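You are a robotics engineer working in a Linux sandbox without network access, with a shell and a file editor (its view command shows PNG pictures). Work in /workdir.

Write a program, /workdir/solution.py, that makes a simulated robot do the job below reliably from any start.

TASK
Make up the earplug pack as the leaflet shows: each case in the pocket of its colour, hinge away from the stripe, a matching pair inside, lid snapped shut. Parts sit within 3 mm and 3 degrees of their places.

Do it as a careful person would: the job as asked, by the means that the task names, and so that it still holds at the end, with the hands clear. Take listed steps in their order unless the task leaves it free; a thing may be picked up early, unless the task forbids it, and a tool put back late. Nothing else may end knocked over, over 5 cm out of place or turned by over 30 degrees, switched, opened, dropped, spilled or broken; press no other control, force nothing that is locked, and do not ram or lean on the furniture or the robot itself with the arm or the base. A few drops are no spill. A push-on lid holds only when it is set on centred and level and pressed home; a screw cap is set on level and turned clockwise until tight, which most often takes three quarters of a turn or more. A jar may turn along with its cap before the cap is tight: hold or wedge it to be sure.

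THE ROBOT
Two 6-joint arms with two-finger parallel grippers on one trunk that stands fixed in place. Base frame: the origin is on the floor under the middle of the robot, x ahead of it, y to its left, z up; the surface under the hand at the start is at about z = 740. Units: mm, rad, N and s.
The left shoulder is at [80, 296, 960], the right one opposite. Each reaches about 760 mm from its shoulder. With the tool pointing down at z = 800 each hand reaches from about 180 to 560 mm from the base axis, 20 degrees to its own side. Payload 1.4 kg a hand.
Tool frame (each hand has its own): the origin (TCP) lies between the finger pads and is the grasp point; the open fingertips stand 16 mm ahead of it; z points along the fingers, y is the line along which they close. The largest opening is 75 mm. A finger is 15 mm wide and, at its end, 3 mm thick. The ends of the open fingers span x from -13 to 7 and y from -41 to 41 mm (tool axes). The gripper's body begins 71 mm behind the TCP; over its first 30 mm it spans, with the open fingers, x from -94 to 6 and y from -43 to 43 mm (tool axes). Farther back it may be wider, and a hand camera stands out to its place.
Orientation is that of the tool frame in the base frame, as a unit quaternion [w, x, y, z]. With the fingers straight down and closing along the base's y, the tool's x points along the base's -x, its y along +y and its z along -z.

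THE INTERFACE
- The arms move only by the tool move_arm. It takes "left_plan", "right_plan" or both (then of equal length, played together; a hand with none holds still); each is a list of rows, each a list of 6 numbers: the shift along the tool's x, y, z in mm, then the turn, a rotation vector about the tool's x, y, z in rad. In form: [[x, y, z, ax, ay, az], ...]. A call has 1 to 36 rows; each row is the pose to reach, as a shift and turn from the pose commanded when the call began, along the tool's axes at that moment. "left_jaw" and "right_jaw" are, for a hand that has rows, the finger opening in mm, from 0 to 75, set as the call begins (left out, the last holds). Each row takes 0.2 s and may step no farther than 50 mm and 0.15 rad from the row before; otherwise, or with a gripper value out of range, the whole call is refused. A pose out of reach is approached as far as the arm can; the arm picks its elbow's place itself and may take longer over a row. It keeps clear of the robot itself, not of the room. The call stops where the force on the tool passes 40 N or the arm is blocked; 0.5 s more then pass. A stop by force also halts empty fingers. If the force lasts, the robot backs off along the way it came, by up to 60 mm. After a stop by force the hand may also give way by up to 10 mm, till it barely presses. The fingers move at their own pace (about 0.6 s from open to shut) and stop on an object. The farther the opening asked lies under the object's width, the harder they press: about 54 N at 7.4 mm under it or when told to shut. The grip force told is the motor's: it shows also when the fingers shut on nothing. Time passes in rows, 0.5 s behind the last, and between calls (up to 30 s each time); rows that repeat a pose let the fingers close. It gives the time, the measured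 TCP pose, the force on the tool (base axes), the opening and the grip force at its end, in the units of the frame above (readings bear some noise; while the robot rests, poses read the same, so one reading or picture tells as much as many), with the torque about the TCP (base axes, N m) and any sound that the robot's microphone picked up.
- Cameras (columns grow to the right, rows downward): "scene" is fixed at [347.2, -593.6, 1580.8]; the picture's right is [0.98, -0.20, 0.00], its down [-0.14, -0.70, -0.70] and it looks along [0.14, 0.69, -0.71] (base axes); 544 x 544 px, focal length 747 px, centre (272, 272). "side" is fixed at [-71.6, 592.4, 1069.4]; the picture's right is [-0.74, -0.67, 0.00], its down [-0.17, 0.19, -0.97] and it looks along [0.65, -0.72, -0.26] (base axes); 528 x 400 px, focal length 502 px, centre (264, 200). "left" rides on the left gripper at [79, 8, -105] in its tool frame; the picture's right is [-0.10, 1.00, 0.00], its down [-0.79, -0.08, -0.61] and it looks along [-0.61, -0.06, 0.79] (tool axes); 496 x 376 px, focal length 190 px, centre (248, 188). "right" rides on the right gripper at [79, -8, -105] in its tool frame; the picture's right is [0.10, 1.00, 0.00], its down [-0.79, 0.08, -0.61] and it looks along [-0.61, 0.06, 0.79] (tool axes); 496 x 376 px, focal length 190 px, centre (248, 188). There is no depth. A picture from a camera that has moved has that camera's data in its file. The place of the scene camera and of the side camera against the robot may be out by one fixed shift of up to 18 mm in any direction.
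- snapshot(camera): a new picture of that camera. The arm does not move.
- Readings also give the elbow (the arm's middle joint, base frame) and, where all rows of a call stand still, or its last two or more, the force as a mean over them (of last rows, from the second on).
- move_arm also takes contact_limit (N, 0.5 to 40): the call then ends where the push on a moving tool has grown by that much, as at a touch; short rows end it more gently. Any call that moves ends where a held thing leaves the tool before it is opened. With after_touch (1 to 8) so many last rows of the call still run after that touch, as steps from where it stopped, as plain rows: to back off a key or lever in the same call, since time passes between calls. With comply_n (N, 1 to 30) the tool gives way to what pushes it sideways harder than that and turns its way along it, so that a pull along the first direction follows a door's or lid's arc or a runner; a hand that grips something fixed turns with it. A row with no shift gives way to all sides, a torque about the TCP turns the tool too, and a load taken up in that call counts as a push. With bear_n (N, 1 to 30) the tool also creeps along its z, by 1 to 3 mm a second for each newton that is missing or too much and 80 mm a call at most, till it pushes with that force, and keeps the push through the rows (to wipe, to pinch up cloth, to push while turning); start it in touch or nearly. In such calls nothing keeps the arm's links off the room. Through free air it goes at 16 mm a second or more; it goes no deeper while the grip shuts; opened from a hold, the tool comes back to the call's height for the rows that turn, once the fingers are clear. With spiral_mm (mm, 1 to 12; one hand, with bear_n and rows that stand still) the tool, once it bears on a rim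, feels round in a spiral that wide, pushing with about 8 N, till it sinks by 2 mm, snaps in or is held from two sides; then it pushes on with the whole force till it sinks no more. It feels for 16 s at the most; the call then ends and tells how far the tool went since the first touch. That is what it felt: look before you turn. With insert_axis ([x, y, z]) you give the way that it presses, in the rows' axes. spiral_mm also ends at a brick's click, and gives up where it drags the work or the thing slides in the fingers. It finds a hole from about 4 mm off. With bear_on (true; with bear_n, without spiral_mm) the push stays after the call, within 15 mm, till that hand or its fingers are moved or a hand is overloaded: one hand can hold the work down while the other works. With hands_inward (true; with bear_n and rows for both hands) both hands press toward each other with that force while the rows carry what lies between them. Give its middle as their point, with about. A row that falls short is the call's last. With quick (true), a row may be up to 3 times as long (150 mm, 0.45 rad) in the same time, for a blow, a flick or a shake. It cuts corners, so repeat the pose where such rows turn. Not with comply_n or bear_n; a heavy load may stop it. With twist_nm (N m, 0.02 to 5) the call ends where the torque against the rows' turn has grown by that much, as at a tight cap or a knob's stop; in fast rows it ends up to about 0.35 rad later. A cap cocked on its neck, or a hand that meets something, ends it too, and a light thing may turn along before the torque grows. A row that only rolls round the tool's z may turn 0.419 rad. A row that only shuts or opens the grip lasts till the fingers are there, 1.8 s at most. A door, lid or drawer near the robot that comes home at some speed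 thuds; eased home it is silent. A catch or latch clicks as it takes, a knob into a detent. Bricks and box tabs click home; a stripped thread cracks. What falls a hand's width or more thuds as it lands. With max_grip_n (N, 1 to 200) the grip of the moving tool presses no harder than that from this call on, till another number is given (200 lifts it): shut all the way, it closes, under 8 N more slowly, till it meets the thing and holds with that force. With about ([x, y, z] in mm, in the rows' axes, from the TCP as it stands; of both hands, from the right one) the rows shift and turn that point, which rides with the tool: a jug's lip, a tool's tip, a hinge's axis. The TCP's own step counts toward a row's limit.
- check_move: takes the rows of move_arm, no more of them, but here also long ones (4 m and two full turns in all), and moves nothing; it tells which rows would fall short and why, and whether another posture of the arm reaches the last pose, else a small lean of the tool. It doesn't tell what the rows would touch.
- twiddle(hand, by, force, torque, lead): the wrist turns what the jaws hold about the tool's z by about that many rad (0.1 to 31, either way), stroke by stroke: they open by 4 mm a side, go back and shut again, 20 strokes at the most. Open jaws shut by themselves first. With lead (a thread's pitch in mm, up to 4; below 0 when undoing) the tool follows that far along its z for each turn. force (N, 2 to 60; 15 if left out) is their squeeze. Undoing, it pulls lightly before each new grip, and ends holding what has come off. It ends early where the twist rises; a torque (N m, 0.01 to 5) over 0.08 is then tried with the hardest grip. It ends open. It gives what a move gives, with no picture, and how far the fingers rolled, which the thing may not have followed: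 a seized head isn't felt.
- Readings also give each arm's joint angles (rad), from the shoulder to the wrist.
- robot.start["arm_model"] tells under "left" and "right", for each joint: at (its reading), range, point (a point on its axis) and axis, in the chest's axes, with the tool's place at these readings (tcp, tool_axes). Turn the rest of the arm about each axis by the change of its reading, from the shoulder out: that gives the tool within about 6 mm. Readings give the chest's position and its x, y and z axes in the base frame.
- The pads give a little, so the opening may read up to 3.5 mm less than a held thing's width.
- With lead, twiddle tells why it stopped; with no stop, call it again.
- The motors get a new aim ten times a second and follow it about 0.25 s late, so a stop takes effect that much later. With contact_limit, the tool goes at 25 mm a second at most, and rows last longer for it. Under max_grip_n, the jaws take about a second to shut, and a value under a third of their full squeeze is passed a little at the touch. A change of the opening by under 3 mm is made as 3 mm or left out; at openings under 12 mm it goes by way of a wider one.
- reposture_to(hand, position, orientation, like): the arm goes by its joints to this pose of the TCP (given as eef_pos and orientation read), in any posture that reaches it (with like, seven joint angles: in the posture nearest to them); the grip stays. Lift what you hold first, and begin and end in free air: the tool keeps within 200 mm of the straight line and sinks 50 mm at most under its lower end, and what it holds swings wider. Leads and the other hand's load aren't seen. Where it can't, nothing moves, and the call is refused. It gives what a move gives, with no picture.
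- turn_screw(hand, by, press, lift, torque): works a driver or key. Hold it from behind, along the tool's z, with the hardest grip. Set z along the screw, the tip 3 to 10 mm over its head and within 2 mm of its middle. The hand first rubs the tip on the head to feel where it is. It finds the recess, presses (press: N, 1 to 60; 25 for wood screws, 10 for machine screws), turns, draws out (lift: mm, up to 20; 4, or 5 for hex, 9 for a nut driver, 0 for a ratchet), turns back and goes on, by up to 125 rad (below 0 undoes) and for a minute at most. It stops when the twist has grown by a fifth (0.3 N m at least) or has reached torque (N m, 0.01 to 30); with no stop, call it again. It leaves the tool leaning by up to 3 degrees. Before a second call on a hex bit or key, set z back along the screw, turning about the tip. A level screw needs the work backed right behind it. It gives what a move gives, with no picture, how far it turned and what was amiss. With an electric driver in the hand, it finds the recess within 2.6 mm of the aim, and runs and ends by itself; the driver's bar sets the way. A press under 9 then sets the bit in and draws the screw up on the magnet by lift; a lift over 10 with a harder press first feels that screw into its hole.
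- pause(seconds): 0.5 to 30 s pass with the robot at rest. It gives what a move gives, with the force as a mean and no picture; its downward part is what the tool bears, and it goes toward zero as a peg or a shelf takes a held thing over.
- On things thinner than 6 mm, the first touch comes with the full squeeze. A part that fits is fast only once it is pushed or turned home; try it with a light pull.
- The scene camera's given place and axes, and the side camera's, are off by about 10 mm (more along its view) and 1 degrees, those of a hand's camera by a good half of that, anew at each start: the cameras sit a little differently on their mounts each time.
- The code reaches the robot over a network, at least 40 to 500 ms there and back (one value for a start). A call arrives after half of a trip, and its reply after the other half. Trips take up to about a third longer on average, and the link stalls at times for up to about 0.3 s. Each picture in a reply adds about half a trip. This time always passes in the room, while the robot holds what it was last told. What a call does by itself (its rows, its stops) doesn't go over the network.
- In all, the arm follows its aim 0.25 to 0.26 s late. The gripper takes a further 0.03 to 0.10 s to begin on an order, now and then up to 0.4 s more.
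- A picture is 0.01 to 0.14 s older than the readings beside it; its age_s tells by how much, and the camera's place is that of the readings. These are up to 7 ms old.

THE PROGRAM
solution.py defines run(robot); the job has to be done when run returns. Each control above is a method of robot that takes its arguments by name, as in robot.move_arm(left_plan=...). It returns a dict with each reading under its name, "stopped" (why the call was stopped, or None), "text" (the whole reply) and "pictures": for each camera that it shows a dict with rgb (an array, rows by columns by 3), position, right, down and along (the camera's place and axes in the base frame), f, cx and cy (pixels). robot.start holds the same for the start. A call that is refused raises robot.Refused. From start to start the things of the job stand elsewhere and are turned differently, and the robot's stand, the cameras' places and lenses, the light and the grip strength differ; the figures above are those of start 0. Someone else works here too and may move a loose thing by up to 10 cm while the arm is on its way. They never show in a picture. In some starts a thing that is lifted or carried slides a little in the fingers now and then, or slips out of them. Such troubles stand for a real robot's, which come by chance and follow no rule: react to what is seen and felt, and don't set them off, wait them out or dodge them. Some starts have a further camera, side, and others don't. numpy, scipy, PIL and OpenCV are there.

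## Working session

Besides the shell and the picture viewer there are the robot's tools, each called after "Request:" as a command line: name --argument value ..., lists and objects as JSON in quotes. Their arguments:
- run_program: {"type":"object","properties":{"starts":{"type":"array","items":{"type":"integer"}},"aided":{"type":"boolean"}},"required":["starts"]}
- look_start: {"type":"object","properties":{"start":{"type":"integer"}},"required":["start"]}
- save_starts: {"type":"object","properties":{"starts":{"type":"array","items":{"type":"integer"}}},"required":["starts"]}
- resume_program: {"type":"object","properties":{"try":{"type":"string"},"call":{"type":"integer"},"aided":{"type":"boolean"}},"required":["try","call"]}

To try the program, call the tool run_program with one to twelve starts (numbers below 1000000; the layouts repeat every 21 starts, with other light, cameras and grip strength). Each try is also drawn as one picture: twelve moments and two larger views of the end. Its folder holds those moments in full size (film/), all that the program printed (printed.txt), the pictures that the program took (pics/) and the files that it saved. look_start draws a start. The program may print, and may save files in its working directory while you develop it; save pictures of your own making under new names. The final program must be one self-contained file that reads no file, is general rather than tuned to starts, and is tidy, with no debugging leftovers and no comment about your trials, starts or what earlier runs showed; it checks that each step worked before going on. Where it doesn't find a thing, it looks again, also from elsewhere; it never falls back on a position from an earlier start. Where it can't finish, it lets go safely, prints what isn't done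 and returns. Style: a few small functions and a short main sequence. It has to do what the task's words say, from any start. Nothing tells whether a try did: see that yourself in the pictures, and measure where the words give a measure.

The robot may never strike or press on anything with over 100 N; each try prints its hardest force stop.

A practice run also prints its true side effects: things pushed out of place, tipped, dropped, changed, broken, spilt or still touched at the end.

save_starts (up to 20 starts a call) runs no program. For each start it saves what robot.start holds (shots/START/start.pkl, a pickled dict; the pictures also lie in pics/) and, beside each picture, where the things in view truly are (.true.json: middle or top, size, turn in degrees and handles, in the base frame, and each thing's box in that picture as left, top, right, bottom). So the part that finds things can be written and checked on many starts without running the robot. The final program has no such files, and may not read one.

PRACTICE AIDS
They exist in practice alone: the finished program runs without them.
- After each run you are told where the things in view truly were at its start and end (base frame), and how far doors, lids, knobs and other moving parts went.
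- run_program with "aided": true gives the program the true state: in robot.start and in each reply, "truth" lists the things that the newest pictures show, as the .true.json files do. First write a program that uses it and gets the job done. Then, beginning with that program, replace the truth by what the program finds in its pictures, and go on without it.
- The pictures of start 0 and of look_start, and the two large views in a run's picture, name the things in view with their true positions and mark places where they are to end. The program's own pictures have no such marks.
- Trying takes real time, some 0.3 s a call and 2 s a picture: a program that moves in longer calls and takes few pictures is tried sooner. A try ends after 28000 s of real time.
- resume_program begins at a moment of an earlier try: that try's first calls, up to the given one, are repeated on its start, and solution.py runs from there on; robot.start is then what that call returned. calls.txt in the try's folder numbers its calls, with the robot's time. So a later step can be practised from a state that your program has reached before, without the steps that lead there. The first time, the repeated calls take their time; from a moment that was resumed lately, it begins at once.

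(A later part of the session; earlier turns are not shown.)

Request:
run_program --starts '[2013,2014,2015,2016,2017,2018,2019,2020,2021,2022,2023,2024]'

```text
start 2013: the program ran to its end; ended at 948 s after 539 calls; force stops 0; side effects: none; picture: runs/059_start2013/film.png
truly, at the start (base frame, mm): tinted case middle [535.0, 245.0, 756.0], turned -90.0 degrees; silicone plug middle [438.0, -28.0, 766.0], turned -90.0 degrees; silicone plug middle [438.0, 236.0, 766.0], turned -90.0 degrees; tinted case middle [535.0, -155.0, 756.0], turned -90.0 degrees; silicone plug middle [438.0, 140.0, 766.0], turned -90.0 degrees; silicone plug middle [438.0, -124.0, 766.0], turned -90.0 degrees; tinted case middle [535.0, 315.0, 756.0], turned -90.0 degrees; silicone plug middle [438.0, 188.0, 766.0], turned -90.0 degrees; silicone plug middle [438.0, 20.0, 766.0], turned -90.0 degrees; tinted case middle [535.0, -85.0, 756.0], turned -90.0 degrees; silicone plug middle [438.0, -76.0, 766.0], turned -90.0 degrees; silicone plug middle [438.0, 284.0, 766.0], turned -90.0 degrees; red case lid middle [571.0, 245.0, 767.0], turned to 146.3 degrees (shut 0.0, open 170.0); green case lid middle [571.0, 315.0, 767.0], turned to 146.3 degrees (shut 0.0, open 170.0); yellow pyjama top middle [479.0, -566.0, 769.0], its own corners (two of the hem, then the upper outer ends) [[417.0, -548.0, 742.0], [446.0, -636.0, 742.0], [476.0, -663.0, 741.0], [436.0, -482.0, 741.0]], the middle of its top edge [580.0, -588.0, 754.0], 20% lying open; earplug board middle [510.0, 80.0, 751.0], turned -90.0 degrees
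truly, at the end (base frame, mm): tinted case middle [544.0, 163.0, 760.0], turned -90.0 degrees; silicone plug middle [545.0, 156.0, 763.0], turned -91.0 degrees; silicone plug middle [546.0, 167.0, 763.0], turned -91.0 degrees; tinted case middle [544.0, 107.0, 760.0], turned -90.0 degrees; silicone plug middle [543.0, 113.0, 763.0], turned -90.0 degrees; silicone plug middle [544.0, 101.0, 763.0], turned -91.0 degrees; tinted case middle [543.0, 52.0, 760.0], turned -90.0 degrees; silicone plug middle [543.0, 58.0, 763.0], turned -86.0 degrees; silicone plug middle [544.0, 42.0, 763.0], turned -90.0 degrees; tinted case middle [543.0, -3.0, 760.0], turned -90.0 degrees; silicone plug middle [543.0, -12.0, 763.0], turned -90.0 degrees; silicone plug middle [544.0, 4.0, 763.0], turned -90.0 degrees; red case lid middle [543.0, 163.0, 770.0], turned to -0.0 degrees (shut 0.0, open 170.0); yellow pyjama top middle [479.0, -566.0, 769.0], its own corners (two of the hem, then the upper outer ends) [[417.0, -548.0, 742.0], [446.0, -636.0, 742.0], [476.0, -663.0, 741.0], [436.0, -482.0, 741.0]], the middle of its top edge [580.0, -588.0, 754.0], 20% lying open; yellow case lid middle [544.0, 107.0, 770.0], turned to -0.0 degrees (shut 0.0, open 170.0); earplug board middle [510.0, 80.0, 751.0], turned -90.0 degrees
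truly, parts that move: red case lid turns from 0 (shut) to 170 (open) degrees: 146.3 at the start, -0 to 147.1 on the way, -0 at the end; green case lid turns from 0 (shut) to 170 (open) degrees: 146.3 at the start, -0 to 147.5 on the way, -0 at the end; yellow case lid turns from 0 (shut) to 170 (open) degrees: 146.3 at the start, -0 to 147.6 on the way, -0 at the end; blue case lid turns from 0 (shut) to 170 (open) degrees: 146.3 at the start, -0 to 147.5 on the way, -0 at the end
The red case is done.
The yellow case is done.
The green case is done.
The blue case is done.

start 2014: the program ran to its end; ended at 1024 s after 520 calls; force stops 0; side effects: none; picture: runs/059_start2014/film.png
truly, at the start (base frame, mm): tinted case middle [535.0, 195.0, 756.0], turned -90.0 degrees; silicone plug middle [438.0, -78.0, 766.0], turned -90.0 degrees; silicone plug middle [438.0, 186.0, 766.0], turned -90.0 degrees; tinted case middle [535.0, -205.0, 756.0], turned -90.0 degrees; silicone plug middle [438.0, 90.0, 766.0], turned -90.0 degrees; silicone plug middle [438.0, -174.0, 766.0], turned -90.0 degrees; tinted case middle [535.0, 265.0, 756.0], turned -90.0 degrees; silicone plug middle [438.0, 138.0, 766.0], turned -90.0 degrees; silicone plug middle [438.0, -30.0, 766.0], turned -90.0 degrees; tinted case middle [535.0, -135.0, 756.0], turned -90.0 degrees; silicone plug middle [438.0, -126.0, 766.0], turned -90.0 degrees; silicone plug middle [438.0, 234.0, 766.0], turned -90.0 degrees; yellow pyjama top middle [480.0, -616.0, 768.0], its own corners (two of the hem, then the upper outer ends) [[417.0, -598.0, 742.0], [446.0, -685.0, 742.0], [476.0, -712.0, 741.0], [436.0, -534.0, 741.0]], the middle of its top edge [580.0, -637.0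, 742.0], 20% lying open; red case lid middle [571.0, 195.0, 767.0], turned to 146.3 degrees (shut 0.0, open 170.0); earplug board middle [510.0, 30.0, 751.0], turned -90.0 degrees; green case lid middle [571.0, 265.0, 767.0], turned to 146.3 degrees (shut 0.0, open 170.0)
truly, at the end (base frame, mm): tinted case middle [545.0, 113.0, 760.0], turned -90.0 degrees; silicone plug middle [546.0, 107.0, 763.0], turned -91.0 degrees; silicone plug middle [547.0, 118.0, 763.0], turned -91.0 degrees; tinted case middle [545.0, 58.0, 760.0], turned -90.0 degrees; silicone plug middle [544.0, 63.0, 763.0], turned -91.0 degrees; silicone plug middle [547.0, 51.0, 763.0], turned -91.0 degrees; tinted case middle [544.0, 3.0, 760.0], turned -90.0 degrees; silicone plug middle [546.0, 9.0, 763.0], turned -95.0 degrees; silicone plug middle [542.0, -4.0, 763.0], turned -85.0 degrees; tinted case middle [545.0, -51.0, 760.0], turned -90.0 degrees; silicone plug middle [544.0, -58.0, 763.0], turned -90.0 degrees; silicone plug middle [546.0, -42.0, 763.0], turned -93.0 degrees; red case lid middle [545.0, 113.0, 770.0], turned to -0.0 degrees (shut 0.0, open 170.0); blue case lid middle [545.0, -51.0, 770.0], turned to -0.0 degrees (shut 0.0, open 170.0); yellow pyjama top middle [480.0, -616.0, 768.0], its own corners (two of the hem, then the upper outer ends) [[417.0, -598.0, 742.0], [446.0, -685.0, 742.0], [476.0, -712.0, 741.0], [436.0, -534.0, 741.0]], the middle of its top edge [580.0, -637.0, 742.0], 20% lying open; yellow case lid middle [545.0, 58.0, 770.0], turned to -0.0 degrees (shut 0.0, open 170.0)
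truly, parts that move: red case lid turns from 0 (shut) to 170 (open) degrees: 146.3 at the start, -0 to 147.4 on the way, -0 at the end; green case lid turns from 0 (shut) to 170 (open) degrees: 146.3 at the start, -0 to 149.2 on the way, -0 at the end; yellow case lid turns from 0 (shut) to 170 (open) degrees: 146.3 at the start, -0 to 147.4 on the way, -0 at the end; blue case lid turns from 0 (shut) to 170 (open) degrees: 146.3 at the start, -0 to 147.6 on the way, -0 at the end
The red case is done.
The yellow case is done.
The green case is done.
The blue case is done.

start 2015: the program ran to its end; ended at 890 s after 545 calls; force stops 0; side effects: none; picture: runs/059_start2015/film.png
truly, at the start (base frame, mm): tinted case middle [535.0, 195.0, 756.0], turned -90.0 degrees; silicone plug middle [438.0, -78.0, 766.0], turned -90.0 degrees; silicone plug middle [438.0, 186.0, 766.0], turned -90.0 degrees; tinted case middle [535.0, -205.0, 756.0], turned -90.0 degrees; silicone plug middle [438.0, 90.0, 766.0], turned -90.0 degrees; silicone plug middle [438.0, -174.0, 766.0], turned -90.0 degrees; tinted case middle [535.0, 265.0, 756.0], turned -90.0 degrees; silicone plug middle [438.0, 138.0, 766.0], turned -90.0 degrees; silicone plug middle [438.0, -30.0, 766.0], turned -90.0 degrees; tinted case middle [535.0, -135.0, 756.0], turned -90.0 degrees; silicone plug middle [438.0, -126.0, 766.0], turned -90.0 degrees; silicone plug middle [438.0, 234.0, 766.0], turned -90.0 degrees; earplug board middle [510.0, 30.0, 751.0], turned -90.0 degrees; red case lid middle [571.0, 195.0, 767.0], turned to 146.3 degrees (shut 0.0, open 170.0); yellow pyjama top middle [480.0, -616.0, 768.0], its own corners (two of the hem, then the upper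 outer ends) [[417.0, -598.0, 742.0], [446.0, -685.0, 742.0], [476.0, -712.0, 741.0], [436.0, -533.0, 741.0]], the middle of its top edge [580.0, -636.0, 742.0], 20% lying open; pack tray middle [540.0, 30.0, 755.0], turned -90.0 degrees
truly, at the end (base frame, mm): tinted case middle [544.0, 112.0, 760.0], turned -90.0 degrees; silicone plug middle [542.0, 106.0, 763.0], turned -91.0 degrees; silicone plug middle [544.0, 117.0, 763.0], turned -93.0 degrees; tinted case middle [545.0, 57.0, 760.0], turned -90.0 degrees; silicone plug middle [546.0, 62.0, 763.0], turned -91.0 degrees; silicone plug middle [545.0, 50.0, 763.0], turned -90.0 degrees; tinted case middle [543.0, 4.0, 760.0], turned -90.0 degrees; silicone plug middle [544.0, 13.0, 763.0], turned -91.0 degrees; silicone plug middle [541.0, -2.0, 763.0], turned -91.0 degrees; tinted case middle [544.0, -52.0, 760.0], turned -90.0 degrees; silicone plug middle [543.0, -59.0, 763.0], turned -88.0 degrees; silicone plug middle [544.0, -46.0, 763.0], turned -90.0 degrees; red case lid middle [544.0, 112.0, 770.0], turned to -0.0 degrees (shut 0.0, open 170.0); yellow pyjama top middle [480.0, -616.0, 768.0], its own corners (two of the hem, then the upper outer ends) [[417.0, -598.0, 742.0], [446.0, -685.0, 742.0], [476.0, -712.0, 741.0], [436.0, -533.0, 741.0]], the middle of its top edge [580.0, -636.0, 742.0], 20% lying open; blue case lid middle [544.0, -52.0, 770.0], turned to -0.0 degrees (shut 0.0, open 170.0); yellow case lid middle [545.0, 57.0, 770.0], turned to -0.0 degrees (shut 0.0, open 170.0)
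truly, parts that move: red case lid turns from 0 (shut) to 170 (open) degrees: 146.3 at the start, -0 to 147.3 on the way, -0 at the end; yellow case lid turns from 0 (shut) to 170 (open) degrees: 146.3 at the start, -0 to 147.5 on the way, -0 at the end; blue case lid turns from 0 (shut) to 170 (open) degrees: 146.3 at the start, -0 to 147.6 on the way, -0 at the end; green case lid turns from 0 (shut) to 170 (open) degrees: 146.3 at the start, -0 to 147.5 on the way, -0 at the end
The red case is done.
The yellow case is done.
The green case is done.
The blue case is done.

start 2016: the program ran to its end; ended at 1021 s after 675 calls; force stops 0; side effects: none; picture: runs/059_start2016/film.png
truly, at the start (base frame, mm): tinted case middle [535.0, 245.0, 756.0], turned -90.0 degrees; silicone plug middle [438.0, -28.0, 766.0], turned -90.0 degrees; silicone plug middle [438.0, 236.0, 766.0], turned -90.0 degrees; tinted case middle [535.0, -155.0, 756.0], turned -90.0 degrees; silicone plug middle [438.0, 140.0, 766.0], turned -90.0 degrees; silicone plug middle [438.0, -124.0, 766.0], turned -90.0 degrees; tinted case middle [535.0, 315.0, 756.0], turned -90.0 degrees; silicone plug middle [438.0, 188.0, 766.0], turned -90.0 degrees; silicone plug middle [438.0, 20.0, 766.0], turned -90.0 degrees; tinted case middle [535.0, -85.0, 756.0], turned -90.0 degrees; silicone plug middle [438.0, -76.0, 766.0], turned -90.0 degrees; silicone plug middle [438.0, 284.0, 766.0], turned -90.0 degrees; yellow pyjama top middle [480.0, -566.0, 768.0], its own corners (two of the hem, then the upper outer ends) [[417.0, -548.0, 742.0], [446.0, -635.0, 742.0], [476.0, -662.0, 741.0], [436.0, -484.0, 741.0]], the middle of its top edge [580.0, -587.0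, 742.0], 20% lying open; red case lid middle [571.0, 245.0, 767.0], turned to 146.3 degrees (shut 0.0, open 170.0); green case lid middle [571.0, 315.0, 767.0], turned to 146.3 degrees (shut 0.0, open 170.0); earplug board middle [510.0, 80.0, 751.0], turned -90.0 degrees
truly, at the end (base frame, mm): tinted case middle [544.0, 162.0, 760.0], turned -90.0 degrees; silicone plug middle [542.0, 156.0, 763.0], turned -89.0 degrees; silicone plug middle [544.0, 168.0, 763.0], turned -89.0 degrees; tinted case middle [544.0, 107.0, 760.0], turned -90.0 degrees; silicone plug middle [546.0, 111.0, 763.0], turned -91.0 degrees; silicone plug middle [545.0, 100.0, 763.0], turned -91.0 degrees; tinted case middle [544.0, 51.0, 760.0], turned -90.0 degrees; silicone plug middle [542.0, 57.0, 763.0], turned -91.0 degrees; silicone plug middle [542.0, 46.0, 763.0], turned -92.0 degrees; tinted case middle [543.0, -3.0, 760.0], turned -90.0 degrees; silicone plug middle [542.0, -10.0, 763.0], turned -88.0 degrees; silicone plug middle [543.0, 6.0, 763.0], turned -90.0 degrees; yellow pyjama top middle [480.0, -566.0, 768.0], its own corners (two of the hem, then the upper outer ends) [[417.0, -548.0, 742.0], [446.0, -635.0, 742.0], [476.0, -662.0, 741.0], [436.0, -484.0, 741.0]], the middle of its top edge [580.0, -587.0, 742.0], 20% lying open; red case lid middle [543.0, 162.0, 770.0], turned to -0.0 degrees (shut 0.0, open 170.0); yellow case lid middle [544.0, 107.0, 770.0], turned to -0.0 degrees (shut 0.0, open 170.0); earplug board middle [510.0, 80.0, 751.0], turned -90.0 degrees
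truly, parts that move: red case lid turns from 0 (shut) to 170 (open) degrees: 146.3 at the start, -0 to 147.5 on the way, -0 at the end; green case lid turns from 0 (shut) to 170 (open) degrees: 146.3 at the start, -0 to 147.6 on the way, -0 at the end; yellow case lid turns from 0 (shut) to 170 (open) degrees: 146.3 at the start, -0 to 147.7 on the way, -0 at the end; blue case lid turns from 0 (shut) to 170 (open) degrees: 146.3 at the start, -0 to 147.7 on the way, -0 at the end
The red case is done.
The yellow case is done.
The green case is done.
The blue case is done.

start 2017: the program ran to its end; ended at 843 s after 514 calls; force stops 0; side effects: none; picture: runs/059_start2017/film.png
truly, at the start (base frame, mm): tinted case middle [535.0, 145.0, 756.0], turned -90.0 degrees; silicone plug middle [438.0, -128.0, 766.0], turned -90.0 degrees; silicone plug middle [438.0, 136.0, 766.0], turned -90.0 degrees; tinted case middle [535.0, -255.0, 756.0], turned -90.0 degrees; silicone plug middle [438.0, 40.0, 766.0], turned -90.0 degrees; silicone plug middle [438.0, -224.0, 766.0], turned -90.0 degrees; tinted case middle [535.0, 215.0, 756.0], turned -90.0 degrees; silicone plug middle [438.0, 88.0, 766.0], turned -90.0 degrees; silicone plug middle [438.0, -80.0, 766.0], turned -90.0 degrees; tinted case middle [535.0, -185.0, 756.0], turned -90.0 degrees; silicone plug middle [438.0, -176.0, 766.0], turned -90.0 degrees; silicone plug middle [438.0, 184.0, 766.0], turned -90.0 degrees; blue case lid middle [571.0, -185.0, 767.0], turned to 146.3 degrees (shut 0.0, open 170.0); yellow case lid middle [571.0, -255.0, 767.0], turned to 146.3 degrees (shut 0.0, open 170.0); earplug board middle [510.0, -20.0, 751.0], turned -90.0 degrees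; red case lid middle [571.0, 145.0, 767.0], turned to 146.3 degrees (shut 0.0, open 170.0)
truly, at the end (base frame, mm): tinted case middle [545.0, 61.0, 760.0], turned -90.0 degrees; silicone plug middle [544.0, 55.0, 763.0], turned -89.0 degrees; silicone plug middle [545.0, 67.0, 763.0], turned -90.0 degrees; tinted case middle [543.0, 6.0, 760.0], turned -90.0 degrees; silicone plug middle [544.0, 11.0, 763.0], turned -90.0 degrees; silicone plug middle [543.0, 0.0, 763.0], turned -89.0 degrees; tinted case middle [545.0, -48.0, 760.0], turned -90.0 degrees; silicone plug middle [544.0, -42.0, 763.0], turned -89.0 degrees; silicone plug middle [545.0, -58.0, 763.0], turned -90.0 degrees; tinted case middle [545.0, -103.0, 760.0], turned -90.0 degrees; silicone plug middle [545.0, -109.0, 763.0], turned -92.0 degrees; silicone plug middle [546.0, -97.0, 763.0], turned -91.0 degrees; blue case lid middle [545.0, -103.0, 770.0], turned to -0.0 degrees (shut 0.0, open 170.0); red case lid middle [545.0, 61.0, 770.0], turned to -0.0 degrees (shut 0.0, open 170.0); green case lid middle [545.0, -48.0, 770.0], turned to -0.0 degrees (shut 0.0, open 170.0); yellow pyjama top middle [479.0, -666.0, 768.0], its own corners (two of the hem, then the upper outer ends) [[417.0, -648.0, 742.0], [446.0, -736.0, 742.0], [476.0, -763.0, 741.0], [436.0, -583.0, 741.0]], the middle of its top edge [582.0, -689.0, 754.0], 21% lying open
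truly, parts that move: blue case lid turns from 0 (shut) to 170 (open) degrees: 146.3 at the start, -0 to 147.4 on the way, -0 at the end; yellow case lid turns from 0 (shut) to 170 (open) degrees: 146.3 at the start, -0 to 147.6 on the way, -0 at the end; red case lid turns from 0 (shut) to 170 (open) degrees: 146.3 at the start, -0 to 147.2 on the way, -0 at the end; green case lid turns from 0 (shut) to 170 (open) degrees: 146.3 at the start, -0 to 147.3 on the way, -0 at the end
The red case is done.
The yellow case is done.
The green case is done.
The blue case is done.

start 2018: the program ran to its end; ended at 804 s after 502 calls; force stops 0; side effects: none; picture: runs/059_start2018/film.png
truly, at the start (base frame, mm): tinted case middle [535.0, 245.0, 756.0], turned -90.0 degrees; silicone plug middle [438.0, -28.0, 766.0], turned -90.0 degrees; silicone plug middle [438.0, 236.0, 766.0], turned -90.0 degrees; tinted case middle [535.0, -155.0, 756.0], turned -90.0 degrees; silicone plug middle [438.0, 140.0, 766.0], turned -90.0 degrees; silicone plug middle [438.0, -124.0, 766.0], turned -90.0 degrees; tinted case middle [535.0, 315.0, 756.0], turned -90.0 degrees; silicone plug middle [438.0, 188.0, 766.0], turned -90.0 degrees; silicone plug middle [438.0, 20.0, 766.0], turned -90.0 degrees; tinted case middle [535.0, -85.0, 756.0], turned -90.0 degrees; silicone plug middle [438.0, -76.0, 766.0], turned -90.0 degrees; silicone plug middle [438.0, 284.0, 766.0], turned -90.0 degrees; red case lid middle [571.0, 245.0, 767.0], turned to 146.3 degrees (shut 0.0, open 170.0); earplug board middle [510.0, 80.0, 751.0], turned -90.0 degrees; green case lid middle [571.0, 315.0, 767.0], turned to 146.3 degrees (shut 0.0, open 170.0); yellow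 pyjama top middle [480.0, -566.0, 768.0], its own corners (two of the hem, then the upper outer ends) [[417.0, -548.0, 742.0], [446.0, -635.0, 742.0], [476.0, -662.0, 741.0], [436.0, -483.0, 741.0]], the middle of its top edge [580.0, -588.0, 742.0], 20% lying open
truly, at the end (base frame, mm): tinted case middle [545.0, 162.0, 760.0], turned -90.0 degrees; silicone plug middle [544.0, 156.0, 763.0], turned -90.0 degrees; silicone plug middle [545.0, 168.0, 763.0], turned -91.0 degrees; tinted case middle [545.0, 107.0, 760.0], turned -90.0 degrees; silicone plug middle [545.0, 113.0, 763.0], turned -91.0 degrees; silicone plug middle [545.0, 100.0, 763.0], turned -92.0 degrees; tinted case middle [543.0, 52.0, 760.0], turned -90.0 degrees; silicone plug middle [543.0, 58.0, 763.0], turned -90.0 degrees; silicone plug middle [542.0, 46.0, 763.0], turned -91.0 degrees; tinted case middle [543.0, -3.0, 760.0], turned -90.0 degrees; silicone plug middle [543.0, -9.0, 763.0], turned -90.0 degrees; silicone plug middle [543.0, 3.0, 763.0], turned -90.0 degrees; yellow pyjama top middle [480.0, -566.0, 768.0], its own corners (two of the hem, then the upper outer ends) [[417.0, -548.0, 742.0], [446.0, -635.0, 742.0], [476.0, -662.0, 741.0], [436.0, -483.0, 741.0]], the middle of its top edge [580.0, -588.0, 742.0], 20% lying open; red case lid middle [545.0, 162.0, 770.0], turned to -0.0 degrees (shut 0.0, open 170.0); yellow case lid middle [545.0, 107.0, 770.0], turned to -0.0 degrees (shut 0.0, open 170.0); earplug board middle [510.0, 80.0, 751.0], turned -90.0 degrees
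truly, parts that move: red case lid turns from 0 (shut) to 170 (open) degrees: 146.3 at the start, -0 to 147.2 on the way, -0 at the end; green case lid turns from 0 (shut) to 170 (open) degrees: 146.3 at the start, -0 to 147.4 on the way, -0 at the end; yellow case lid turns from 0 (shut) to 170 (open) degrees: 146.3 at the start, -0 to 147.5 on the way, -0 at the end; blue case lid turns from 0 (shut) to 170 (open) degrees: 146.3 at the start, -0 to 147.6 on the way, -0 at the end
The red case is done.
The yellow case is done.
The green case is done.
The blue case is done.

start 2019: the program ran to its end; ended at 864 s after 499 calls; force stops 0; side effects: none; picture: runs/059_start2019/film.png
truly, at the start (base frame, mm): tinted case middle [535.0, 195.0, 756.0], turned -90.0 degrees; silicone plug middle [438.0, -78.0, 766.0], turned -90.0 degrees; silicone plug middle [438.0, 186.0, 766.0], turned -90.0 degrees; tinted case middle [535.0, -205.0, 756.0], turned -90.0 degrees; silicone plug middle [438.0, 90.0, 766.0], turned -90.0 degrees; silicone plug middle [438.0, -174.0, 766.0], turned -90.0 degrees; tinted case middle [535.0, 265.0, 756.0], turned -90.0 degrees; silicone plug middle [438.0, 138.0, 766.0], turned -90.0 degrees; silicone plug middle [438.0, -30.0, 766.0], turned -90.0 degrees; tinted case middle [535.0, -135.0, 756.0], turned -90.0 degrees; silicone plug middle [438.0, -126.0, 766.0], turned -90.0 degrees; silicone plug middle [438.0, 234.0, 766.0], turned -90.0 degrees; blue case lid middle [571.0, -135.0, 767.0], turned to 146.3 degrees (shut 0.0, open 170.0); yellow case lid middle [571.0, -205.0, 767.0], turned to 146.3 degrees (shut 0.0, open 170.0); earplug board middle [510.0, 30.0, 751.0], turned -90.0 degrees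; pack tray middle [540.0, 30.0, 755.0], turned -90.0 degrees
truly, at the end (base frame, mm): tinted case middle [545.0, 112.0, 760.0], turned -90.0 degrees; silicone plug middle [544.0, 106.0, 763.0], turned -92.0 degrees; silicone plug middle [545.0, 117.0, 763.0], turned -91.0 degrees; tinted case middle [545.0, 58.0, 760.0], turned -90.0 degrees; silicone plug middle [545.0, 62.0, 763.0], turned -92.0 degrees; silicone plug middle [547.0, 50.0, 763.0], turned -91.0 degrees; tinted case middle [543.0, 3.0, 760.0], turned -90.0 degrees; silicone plug middle [545.0, 9.0, 763.0], turned -89.0 degrees; silicone plug middle [542.0, -7.0, 763.0], turned -91.0 degrees; tinted case middle [545.0, -51.0, 760.0], turned -90.0 degrees; silicone plug middle [545.0, -57.0, 763.0], turned -92.0 degrees; silicone plug middle [546.0, -46.0, 763.0], turned -91.0 degrees; red case lid middle [545.0, 112.0, 770.0], turned to -0.0 degrees (shut 0.0, open 170.0); yellow case lid middle [545.0, 58.0, 770.0], turned to -0.0 degrees (shut 0.0, open 170.0); yellow pyjama top middle [480.0, -616.0, 768.0], its own corners (two of the hem, then the upper outer ends) [[417.0, -598.0, 742.0], [446.0, -685.0, 742.0], [476.0, -712.0, 741.0], [436.0, -534.0, 741.0]], the middle of its top edge [580.0, -637.0, 742.0], 20% lying open; blue case lid middle [545.0, -51.0, 770.0], turned to -0.0 degrees (shut 0.0, open 170.0)
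truly, parts that move: blue case lid turns from 0 (shut) to 170 (open) degrees: 146.3 at the start, -0 to 148.3 on the way, -0 at the end; yellow case lid turns from 0 (shut) to 170 (open) degrees: 146.3 at the start, -0 to 147.4 on the way, -0 at the end; red case lid turns from 0 (shut) to 170 (open) degrees: 146.3 at the start, -0 to 147.5 on the way, -0 at the end; green case lid turns from 0 (shut) to 170 (open) degrees: 146.3 at the start, -0 to 147.6 on the way, -0 at the end
The red case is done.
The yellow case is done.
The green case is done.
The blue case is done.

start 2020: the program ran to its end; ended at 909 s after 470 calls; force stops 0; side effects: none; picture: runs/059_start2020/film.png
truly, at the start (base frame, mm): tinted case middle [535.0, 95.0, 756.0], turned -90.0 degrees; silicone plug middle [438.0, -178.0, 766.0], turned -90.0 degrees; silicone plug middle [438.0, 86.0, 766.0], turned -90.0 degrees; tinted case middle [535.0, -305.0, 756.0], turned -90.0 degrees; silicone plug middle [438.0, -10.0, 766.0], turned -90.0 degrees; silicone plug middle [438.0, -274.0, 766.0], turned -90.0 degrees; tinted case middle [535.0, 165.0, 756.0], turned -90.0 degrees; silicone plug middle [438.0, 38.0, 766.0], turned -90.0 degrees; silicone plug middle [438.0, -130.0, 766.0], turned -90.0 degrees; tinted case middle [535.0, -235.0, 756.0], turned -90.0 degrees; silicone plug middle [438.0, -226.0, 766.0], turned -90.0 degrees; silicone plug middle [438.0, 134.0, 766.0], turned -90.0 degrees; red case lid middle [571.0, 95.0, 767.0], turned to 146.3 degrees (shut 0.0, open 170.0); green case lid middle [571.0, 165.0, 767.0], turned to 146.3 degrees (shut 0.0, open 170.0); earplug board middle [510.0, -70.0, 751.0], turned -90.0 degrees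; pack tray middle [540.0, -70.0, 755.0], turned -90.0 degrees
truly, at the end (base frame, mm): tinted case middle [545.0, 12.0, 760.0], turned -90.0 degrees; silicone plug middle [544.0, 5.0, 763.0], turned -91.0 degrees; silicone plug middle [545.0, 17.0, 763.0], turned -91.0 degrees; tinted case middle [544.0, -42.0, 760.0], turned -90.0 degrees; silicone plug middle [543.0, -37.0, 763.0], turned -95.0 degrees; silicone plug middle [544.0, -49.0, 763.0], turned -88.0 degrees; tinted case middle [543.0, -97.0, 760.0], turned -90.0 degrees; silicone plug middle [545.0, -91.0, 763.0], turned -91.0 degrees; silicone plug middle [543.0, -104.0, 763.0], turned -88.0 degrees; tinted case middle [545.0, -152.0, 760.0], turned -90.0 degrees; silicone plug middle [545.0, -158.0, 763.0], turned -90.0 degrees; silicone plug middle [546.0, -146.0, 763.0], turned -90.0 degrees; blue case lid middle [545.0, -152.0, 770.0], turned to -0.0 degrees (shut 0.0, open 170.0); green case lid middle [543.0, -97.0, 770.0], turned to -0.0 degrees (shut 0.0, open 170.0); earplug board middle [510.0, -70.0, 751.0], turned -90.0 degrees; pack tray middle [539.0, -70.0, 755.0], turned -90.0 degrees
truly, parts that move: red case lid turns from 0 (shut) to 170 (open) degrees: 146.3 at the start, -0 to 147.3 on the way, -0 at the end; green case lid turns from 0 (shut) to 170 (open) degrees: 146.3 at the start, -0 to 147.7 on the way, -0 at the end; yellow case lid turns from 0 (shut) to 170 (open) degrees: 146.3 at the start, -0 to 147.4 on the way, -0 at the end; blue case lid turns from 0 (shut) to 170 (open) degrees: 146.3 at the start, -0 to 147.5 on the way, -0 at the end
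The red case is done.
The yellow case is done.
The green case is done.
The blue case is done.

start 2021: the program ran to its end; ended at 977 s after 618 calls; force stops 0; side effects: none; picture: runs/059_start2021/film.png
truly, at the start (base frame, mm): tinted case middle [535.0, 195.0, 756.0], turned -90.0 degrees; silicone plug middle [438.0, -78.0, 766.0], turned -90.0 degrees; silicone plug middle [438.0, 186.0, 766.0], turned -90.0 degrees; tinted case middle [535.0, -205.0, 756.0], turned -90.0 degrees; silicone plug middle [438.0, 90.0, 766.0], turned -90.0 degrees; silicone plug middle [438.0, -174.0, 766.0], turned -90.0 degrees; tinted case middle [535.0, 265.0, 756.0], turned -90.0 degrees; silicone plug middle [438.0, 138.0, 766.0], turned -90.0 degrees; silicone plug middle [438.0, -30.0, 766.0], turned -90.0 degrees; tinted case middle [535.0, -135.0, 756.0], turned -90.0 degrees; silicone plug middle [438.0, -126.0, 766.0], turned -90.0 degrees; silicone plug middle [438.0, 234.0, 766.0], turned -90.0 degrees; yellow pyjama top middle [480.0, -616.0, 768.0], its own corners (two of the hem, then the upper outer ends) [[417.0, -598.0, 742.0], [446.0, -685.0, 742.0], [476.0, -712.0, 741.0], [436.0, -534.0, 741.0]], the middle of its top edge [580.0, -637.0, 742.0], 20% lying open; green case lid middle [571.0, 265.0, 767.0], turned to 146.3 degrees (shut 0.0, open 170.0)
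truly, at the end (base frame, mm): tinted case middle [544.0, 113.0, 760.0], turned -90.0 degrees; silicone plug middle [545.0, 107.0, 763.0], turned -90.0 degrees; silicone plug middle [545.0, 118.0, 763.0], turned 168.0 degrees; tinted case middle [545.0, 58.0, 760.0], turned -90.0 degrees; silicone plug middle [545.0, 67.0, 763.0], turned -91.0 degrees; silicone plug middle [545.0, 50.0, 763.0], turned -90.0 degrees; tinted case middle [543.0, 2.0, 760.0], turned -90.0 degrees; silicone plug middle [544.0, 8.0, 763.0], turned -88.0 degrees; silicone plug middle [544.0, -7.0, 763.0], turned -90.0 degrees; tinted case middle [544.0, -51.0, 760.0], turned -90.0 degrees; silicone plug middle [543.0, -56.0, 763.0], turned -92.0 degrees; silicone plug middle [544.0, -45.0, 763.0], turned -91.0 degrees; red case lid middle [544.0, 113.0, 770.0], turned to -0.0 degrees (shut 0.0, open 170.0); yellow pyjama top middle [480.0, -616.0, 768.0], its own corners (two of the hem, then the upper outer ends) [[417.0, -598.0, 742.0], [446.0, -685.0, 742.0], [476.0, -712.0, 741.0], [436.0, -534.0, 741.0]], the middle of its top edge [580.0, -637.0, 742.0], 20% lying open; folded pyjama top middle [678.0, -467.0, 782.0], turned 65.0 degrees; folded pyjama top middle [672.0, -470.0, 761.0], turned 63.0 degrees
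truly, parts that move: green case lid turns from 0 (shut) to 170 (open) degrees: 146.3 at the start, -0 to 147.8 on the way, -0 at the end; yellow case lid turns from 0 (shut) to 170 (open) degrees: 146.3 at the start, -0 to 147.7 on the way, -0 at the end; blue case lid turns from 0 (shut) to 170 (open) degrees: 146.3 at the start, -0 to 147.8 on the way, -0 at the end; red case lid turns from 0 (shut) to 170 (open) degrees: 146.3 at the start, -0 to 148.3 on the way, -0 at the end
The red case is done.
The yellow case is done.
The green case is done.
The blue case is done.

start 2022: the program ran to its end; ended at 1008 s after 689 calls; force stops 0; side effects: none; picture: runs/059_start2022/film.png
truly, at the start (base frame, mm): tinted case middle [535.0, 195.0, 756.0], turned -90.0 degrees; silicone plug middle [438.0, -78.0, 766.0], turned -90.0 degrees; silicone plug middle [438.0, 186.0, 766.0], turned -90.0 degrees; tinted case middle [535.0, -205.0, 756.0], turned -90.0 degrees; silicone plug middle [438.0, 90.0, 766.0], turned -90.0 degrees; silicone plug middle [438.0, -174.0, 766.0], turned -90.0 degrees; tinted case middle [535.0, 265.0, 756.0], turned -90.0 degrees; silicone plug middle [438.0, 138.0, 766.0], turned -90.0 degrees; silicone plug middle [438.0, -30.0, 766.0], turned -90.0 degrees; tinted case middle [535.0, -135.0, 756.0], turned -90.0 degrees; silicone plug middle [438.0, -126.0, 766.0], turned -90.0 degrees; silicone plug middle [438.0, 234.0, 766.0], turned -90.0 degrees; yellow pyjama top middle [479.0, -616.0, 769.0], its own corners (two of the hem, then the upper outer ends) [[417.0, -598.0, 742.0], [446.0, -686.0, 742.0], [476.0, -713.0, 741.0], [437.0, -533.0, 741.0]], the middle of its top edge [580.0, -633.0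, 747.0], 20% lying open; green case lid middle [571.0, 265.0, 767.0], turned to 146.3 degrees (shut 0.0, open 170.0)
truly, at the end (base frame, mm): tinted case middle [545.0, 113.0, 760.0], turned -90.0 degrees; silicone plug middle [546.0, 106.0, 763.0], turned -89.0 degrees; silicone plug middle [545.0, 118.0, 763.0], turned -92.0 degrees; tinted case middle [544.0, 57.0, 760.0], turned -90.0 degrees; silicone plug middle [546.0, 51.0, 763.0], turned -8.0 degrees; silicone plug middle [544.0, 63.0, 763.0], turned -92.0 degrees; tinted case middle [544.0, 2.0, 760.0], turned -90.0 degrees; silicone plug middle [543.0, 8.0, 763.0], turned -89.0 degrees; silicone plug middle [543.0, -7.0, 763.0], turned -90.0 degrees; tinted case middle [544.0, -51.0, 760.0], turned -90.0 degrees; silicone plug middle [541.0, -59.0, 763.0], turned -92.0 degrees; silicone plug middle [543.0, -47.0, 763.0], turned -92.0 degrees; red case lid middle [544.0, 113.0, 770.0], turned to -0.0 degrees (shut 0.0, open 170.0); yellow pyjama top middle [479.0, -616.0, 769.0], its own corners (two of the hem, then the upper outer ends) [[417.0, -598.0, 742.0], [446.0, -686.0, 742.0], [476.0, -713.0, 741.0], [437.0, -533.0, 741.0]], the middle of its top edge [580.0, -633.0, 747.0], 20% lying open; blue case lid middle [544.0, -51.0, 770.0], turned to -0.0 degrees (shut 0.0, open 170.0); yellow case lid middle [544.0, 57.0, 770.0], turned to -0.0 degrees (shut 0.0, open 170.0)
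truly, parts that move: green case lid turns from 0 (shut) to 170 (open) degrees: 146.3 at the start, -0 to 148 on the way, -0 at the end; yellow case lid turns from 0 (shut) to 170 (open) degrees: 146.3 at the start, -0 to 148 on the way, -0 at the end; blue case lid turns from 0 (shut) to 170 (open) degrees: 146.3 at the start, -0 to 148.1 on the way, -0 at the end; red case lid turns from 0 (shut) to 170 (open) degrees: 146.3 at the start, -0 to 147.8 on the way, -0 at the end
The red case is done.
The yellow case is done.
The green case is done.
The blue case is done.

start 2023: the program ran to its end; ended at 855 s after 570 calls; force stops 0; side effects: none; picture: runs/059_start2023/film.png
truly, at the start (base frame, mm): tinted case middle [535.0, 195.0, 756.0], turned -90.0 degrees; silicone plug middle [438.0, -78.0, 766.0], turned -90.0 degrees; silicone plug middle [438.0, 186.0, 766.0], turned -90.0 degrees; tinted case middle [535.0, -205.0, 756.0], turned -90.0 degrees; silicone plug middle [438.0, 90.0, 766.0], turned -90.0 degrees; silicone plug middle [438.0, -174.0, 766.0], turned -90.0 degrees; tinted case middle [535.0, 265.0, 756.0], turned -90.0 degrees; silicone plug middle [438.0, 138.0, 766.0], turned -90.0 degrees; silicone plug middle [438.0, -30.0, 766.0], turned -90.0 degrees; tinted case middle [535.0, -135.0, 756.0], turned -90.0 degrees; silicone plug middle [438.0, -126.0, 766.0], turned -90.0 degrees; silicone plug middle [438.0, 234.0, 766.0], turned -90.0 degrees; red case lid middle [571.0, 195.0, 767.0], turned to 146.3 degrees (shut 0.0, open 170.0); green case lid middle [571.0, 265.0, 767.0], turned to 146.3 degrees (shut 0.0, open 170.0); blue case lid middle [571.0, -135.0, 767.0], turned to 146.3 degrees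 (shut 0.0, open 170.0); earplug board middle [510.0, 30.0, 751.0], turned -90.0 degrees
truly, at the end (base frame, mm): tinted case middle [544.0, 112.0, 760.0], turned -90.0 degrees; silicone plug middle [544.0, 106.0, 763.0], turned -92.0 degrees; silicone plug middle [546.0, 118.0, 763.0], turned -92.0 degrees; tinted case middle [545.0, 57.0, 760.0], turned -90.0 degrees; silicone plug middle [544.0, 62.0, 763.0], turned -91.0 degrees; silicone plug middle [545.0, 51.0, 763.0], turned -91.0 degrees; tinted case middle [543.0, 3.0, 760.0], turned -91.0 degrees; silicone plug middle [543.0, 8.0, 763.0], turned -93.0 degrees; silicone plug middle [543.0, -4.0, 763.0], turned -89.0 degrees; tinted case middle [544.0, -52.0, 760.0], turned -90.0 degrees; silicone plug middle [542.0, -59.0, 763.0], turned -91.0 degrees; silicone plug middle [543.0, -47.0, 763.0], turned -91.0 degrees; red case lid middle [544.0, 112.0, 770.0], turned to -0.0 degrees (shut 0.0, open 170.0); yellow pyjama top middle [479.0, -617.0, 769.0], its own corners (two of the hem, then the upper outer ends) [[417.0, -598.0, 742.0], [445.0, -686.0, 742.0], [476.0, -713.0, 741.0], [438.0, -533.0, 741.0]], the middle of its top edge [580.0, -637.0, 742.0], 21% lying open; folded pyjama top middle [647.0, -490.0, 782.0], turned 75.0 degrees; folded pyjama top middle [640.0, -487.0, 761.0], turned 74.0 degrees
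truly, parts that move: red case lid turns from 0 (shut) to 170 (open) degrees: 146.3 at the start, -0 to 147.5 on the way, -0 at the end; green case lid turns from 0 (shut) to 170 (open) degrees: 146.3 at the start, -0 to 147.2 on the way, -0 at the end; blue case lid turns from 0 (shut) to 170 (open) degrees: 146.3 at the start, -0 to 147.4 on the way, -0 at the end; yellow case lid turns from 0 (shut) to 170 (open) degrees: 146.3 at the start, -0 to 147.1 on the way, -0 at the end
The red case is done.
The yellow case is done.
The green case is done.
The blue case is done.

start 2024: the program ran to its end; ended at 945 s after 504 calls; force stops 0; side effects: none; picture: runs/059_start2024/film.png
truly, at the start (base frame, mm): tinted case middle [535.0, 195.0, 756.0], turned -90.0 degrees; silicone plug middle [438.0, -78.0, 766.0], turned -90.0 degrees; silicone plug middle [438.0, 186.0, 766.0], turned -90.0 degrees; tinted case middle [535.0, -205.0, 756.0], turned -90.0 degrees; silicone plug middle [438.0, 90.0, 766.0], turned -90.0 degrees; silicone plug middle [438.0, -174.0, 766.0], turned -90.0 degrees; tinted case middle [535.0, 265.0, 756.0], turned -90.0 degrees; silicone plug middle [438.0, 138.0, 766.0], turned -90.0 degrees; silicone plug middle [438.0, -30.0, 766.0], turned -90.0 degrees; tinted case middle [535.0, -135.0, 756.0], turned -90.0 degrees; silicone plug middle [438.0, -126.0, 766.0], turned -90.0 degrees; silicone plug middle [438.0, 234.0, 766.0], turned -90.0 degrees; red case lid middle [571.0, 195.0, 767.0], turned to 146.3 degrees (shut 0.0, open 170.0); green case lid middle [571.0, 265.0, 767.0], turned to 146.3 degrees (shut 0.0, open 170.0); earplug board middle [510.0, 30.0, 751.0], turned -90.0 degrees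; pack tray middle [540.0, 30.0, 755.0], turned -90.0 degrees
truly, at the end (base frame, mm): tinted case middle [544.0, 113.0, 760.0], turned -90.0 degrees; silicone plug middle [543.0, 105.0, 763.0], turned -90.0 degrees; silicone plug middle [544.0, 118.0, 763.0], turned -90.0 degrees; tinted case middle [544.0, 57.0, 760.0], turned -90.0 degrees; silicone plug middle [544.0, 63.0, 763.0], turned -91.0 degrees; silicone plug middle [544.0, 52.0, 763.0], turned -91.0 degrees; tinted case middle [545.0, 3.0, 760.0], turned -90.0 degrees; silicone plug middle [544.0, 8.0, 763.0], turned -91.0 degrees; silicone plug middle [544.0, -3.0, 763.0], turned -91.0 degrees; tinted case middle [543.0, -52.0, 760.0], turned -90.0 degrees; silicone plug middle [543.0, -60.0, 763.0], turned -89.0 degrees; silicone plug middle [542.0, -43.0, 763.0], turned -93.0 degrees; red case lid middle [544.0, 113.0, 770.0], turned to -0.0 degrees (shut 0.0, open 170.0); yellow pyjama top middle [479.0, -616.0, 769.0], its own corners (two of the hem, then the upper outer ends) [[417.0, -598.0, 742.0], [446.0, -686.0, 742.0], [476.0, -713.0, 741.0], [437.0, -533.0, 741.0]], the middle of its top edge [580.0, -639.0, 753.0], 21% lying open; yellow case lid middle [544.0, 57.0, 770.0], turned to -0.0 degrees (shut 0.0, open 170.0); earplug board middle [510.0, 30.0, 751.0], turned -90.0 degrees
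truly, parts that move: red case lid turns from 0 (shut) to 170 (open) degrees: 146.3 at the start, -0 to 147.4 on the way, -0 at the end; green case lid turns from 0 (shut) to 170 (open) degrees: 146.3 at the start, -0 to 147.5 on the way, -0 at the end; yellow case lid turns from 0 (shut) to 170 (open) degrees: 146.3 at the start, -0 to 147.5 on the way, -0 at the end; blue case lid turns from 0 (shut) to 170 (open) degrees: 146.3 at the start, -0 to 148.5 on the way, -0 at the end
The red case is done.
The yellow case is done.
The green case is done.
The blue case is done.
```

```bash
cd /workdir && md5sum solution.py && wc -l solution.py && ls && ls runs | tail -30 && ls runs/059_start2021 runs/059_start2022
```

```text
fa9fec8ade7ea6832c54ed858e7c44a8  solution.py
1397 solution.py
__pycache__
base0.py
base1.py
build.sh
c2.py
cams.pkl
dev.py
e1.py
e10.py
e11.py
e12.py
e13.py
e14.py
e15.py
e16.py
e17.py
e18.py
e19.py
e2.py
e20.py
e21.py
e22.py
e23.py
e24.py
e25.py
e26.py
e27.py
e28.py
e29.py
e3.py
e4.py
e5.py
e6.py
e7.py
e8.py
e9.py
ed1.py
hooks.py
incase.pkl
kin.py
la.py
lead.py
lg.sh
lids.pkl
mont.py
off.py
old
old_p6.py
onlid.pkl
p1_geom.py
p2_shapes.py
p3_view.py
p4_find.py
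p5_arm.py
p6_hand.py
p7_task.py
pic.py
pics
pl.py
runs
shots
show.py
sm.py
solution.py
start0
t1.py
t10.py
t11.py
t12.py
t13.py
t14.py
t15.py
t2.py
t20.py
t21.py
t22.py
t23.py
t24.py
t25.py
t26.py
t27.py
t28.py
t29.py
t3.py
t30.py
t31.py
t32.py
t33.py
t34.py
t35.py
t36.py
t37.py
t38.py
t39.py
t4.py
t40.py
t41.py
t42.py
t43.py
t44.py
t45.py
t46.py
t47.py
t48.py
t49.py
t5.py
t50.py
t51.py
t52.py
t53.py
t54.py
t55.py
t56.py
t57.py
t58.py
t59.py
t6.py
t60.py
t61.py
t62.py
t63.py
t64.py
t65.py
t66.py
t67.py
t68.py
t69.py
t7.py
t70.py
t71.py
t72.py
t73.py
t74.py
t75.py
t76.py
t77.py
t78.py
t79.py
t8.py
t80.py
t81.py
t82.py
t83.py
t9.py
tt.py
v
v1.py
057_start1136
057_start1137
057_start1138
057_start1139
057_start1140
057_start1141
057_start1142
057_start1143
058_start1144
058_start1145
058_start1146
058_start1147
058_start1148
058_start1149
058_start1150
058_start1151
058_start1152
058_start1153
059_start2013
059_start2014
059_start2015
059_start2016
059_start2017
059_start2018
059_start2019
059_start2020
059_start2021
059_start2022
059_start2023
059_start2024
runs/059_start2021:
calls.txt
film
film.png
pics
printed.txt
solution.py

runs/059_start2022:
calls.txt
film
film.png
pics
printed.txt
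solution.py
```

```bash
cd /workdir && cat runs/059_start2021/printed.txt; echo ----; cat runs/059_start2022/printed.txt; ls runs/059_start2021/film runs/059_start2021/pics | head -100
```

```text
The red case is done.
The yellow case is done.
The green case is done.
The blue case is done.
----
The red case is done.
The yellow case is done.
The green case is done.
The blue case is done.
runs/059_start2021/film:
00_0s.png
01_49s.png
02_88s.png
03_115s.png
04_171s.png
05_240s.png
06_334s.png
07_460s.png
08_632s.png
09_742s.png
10_875s.png
11_977s.png

runs/059_start2021/pics:
000_left.json
000_left.png
000_right.json
000_right.png
000_scene.json
000_scene.png
000_side.json
000_side.png
004_left.json
004_left.png
006_left.json
006_left.png
007_left.json
007_left.png
009_left.json
009_left.png
013_right.json
013_right.png
016_right.json
016_right.png
017_right.json
017_right.png
019_right.json
019_right.png
023_left.json
023_left.png
026_left.json
026_left.png
029_left.json
029_left.png
032_left.json
032_left.png
039_left.json
039_left.png
048_left.json
048_left.png
050_left.json
050_left.png
052_left.json
052_left.png
058_left.json
058_left.png
060_left.json
060_left.png
062_left.json
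062_left.png
070_left.json
070_left.png
072_left.json
072_left.png
077_right.json
077_right.png
079_right.json
079_right.png
081_right.json
081_right.png
084_right.json
084_right.png
089_right.json
089_right.png
091_right.json
091_right.png
093_right.json
093_right.png
095_right.json
095_right.png
104_left.json
104_left.png
106_left.json
106_left.png
109_left.json
109_left.png
111_left.json
111_left.png
113_left.json
113_left.png
115_left.json
115_left.png
120_left.json
120_left.png
122_left.json
122_left.png
125_left.json
125_left.png
127_left.json
```

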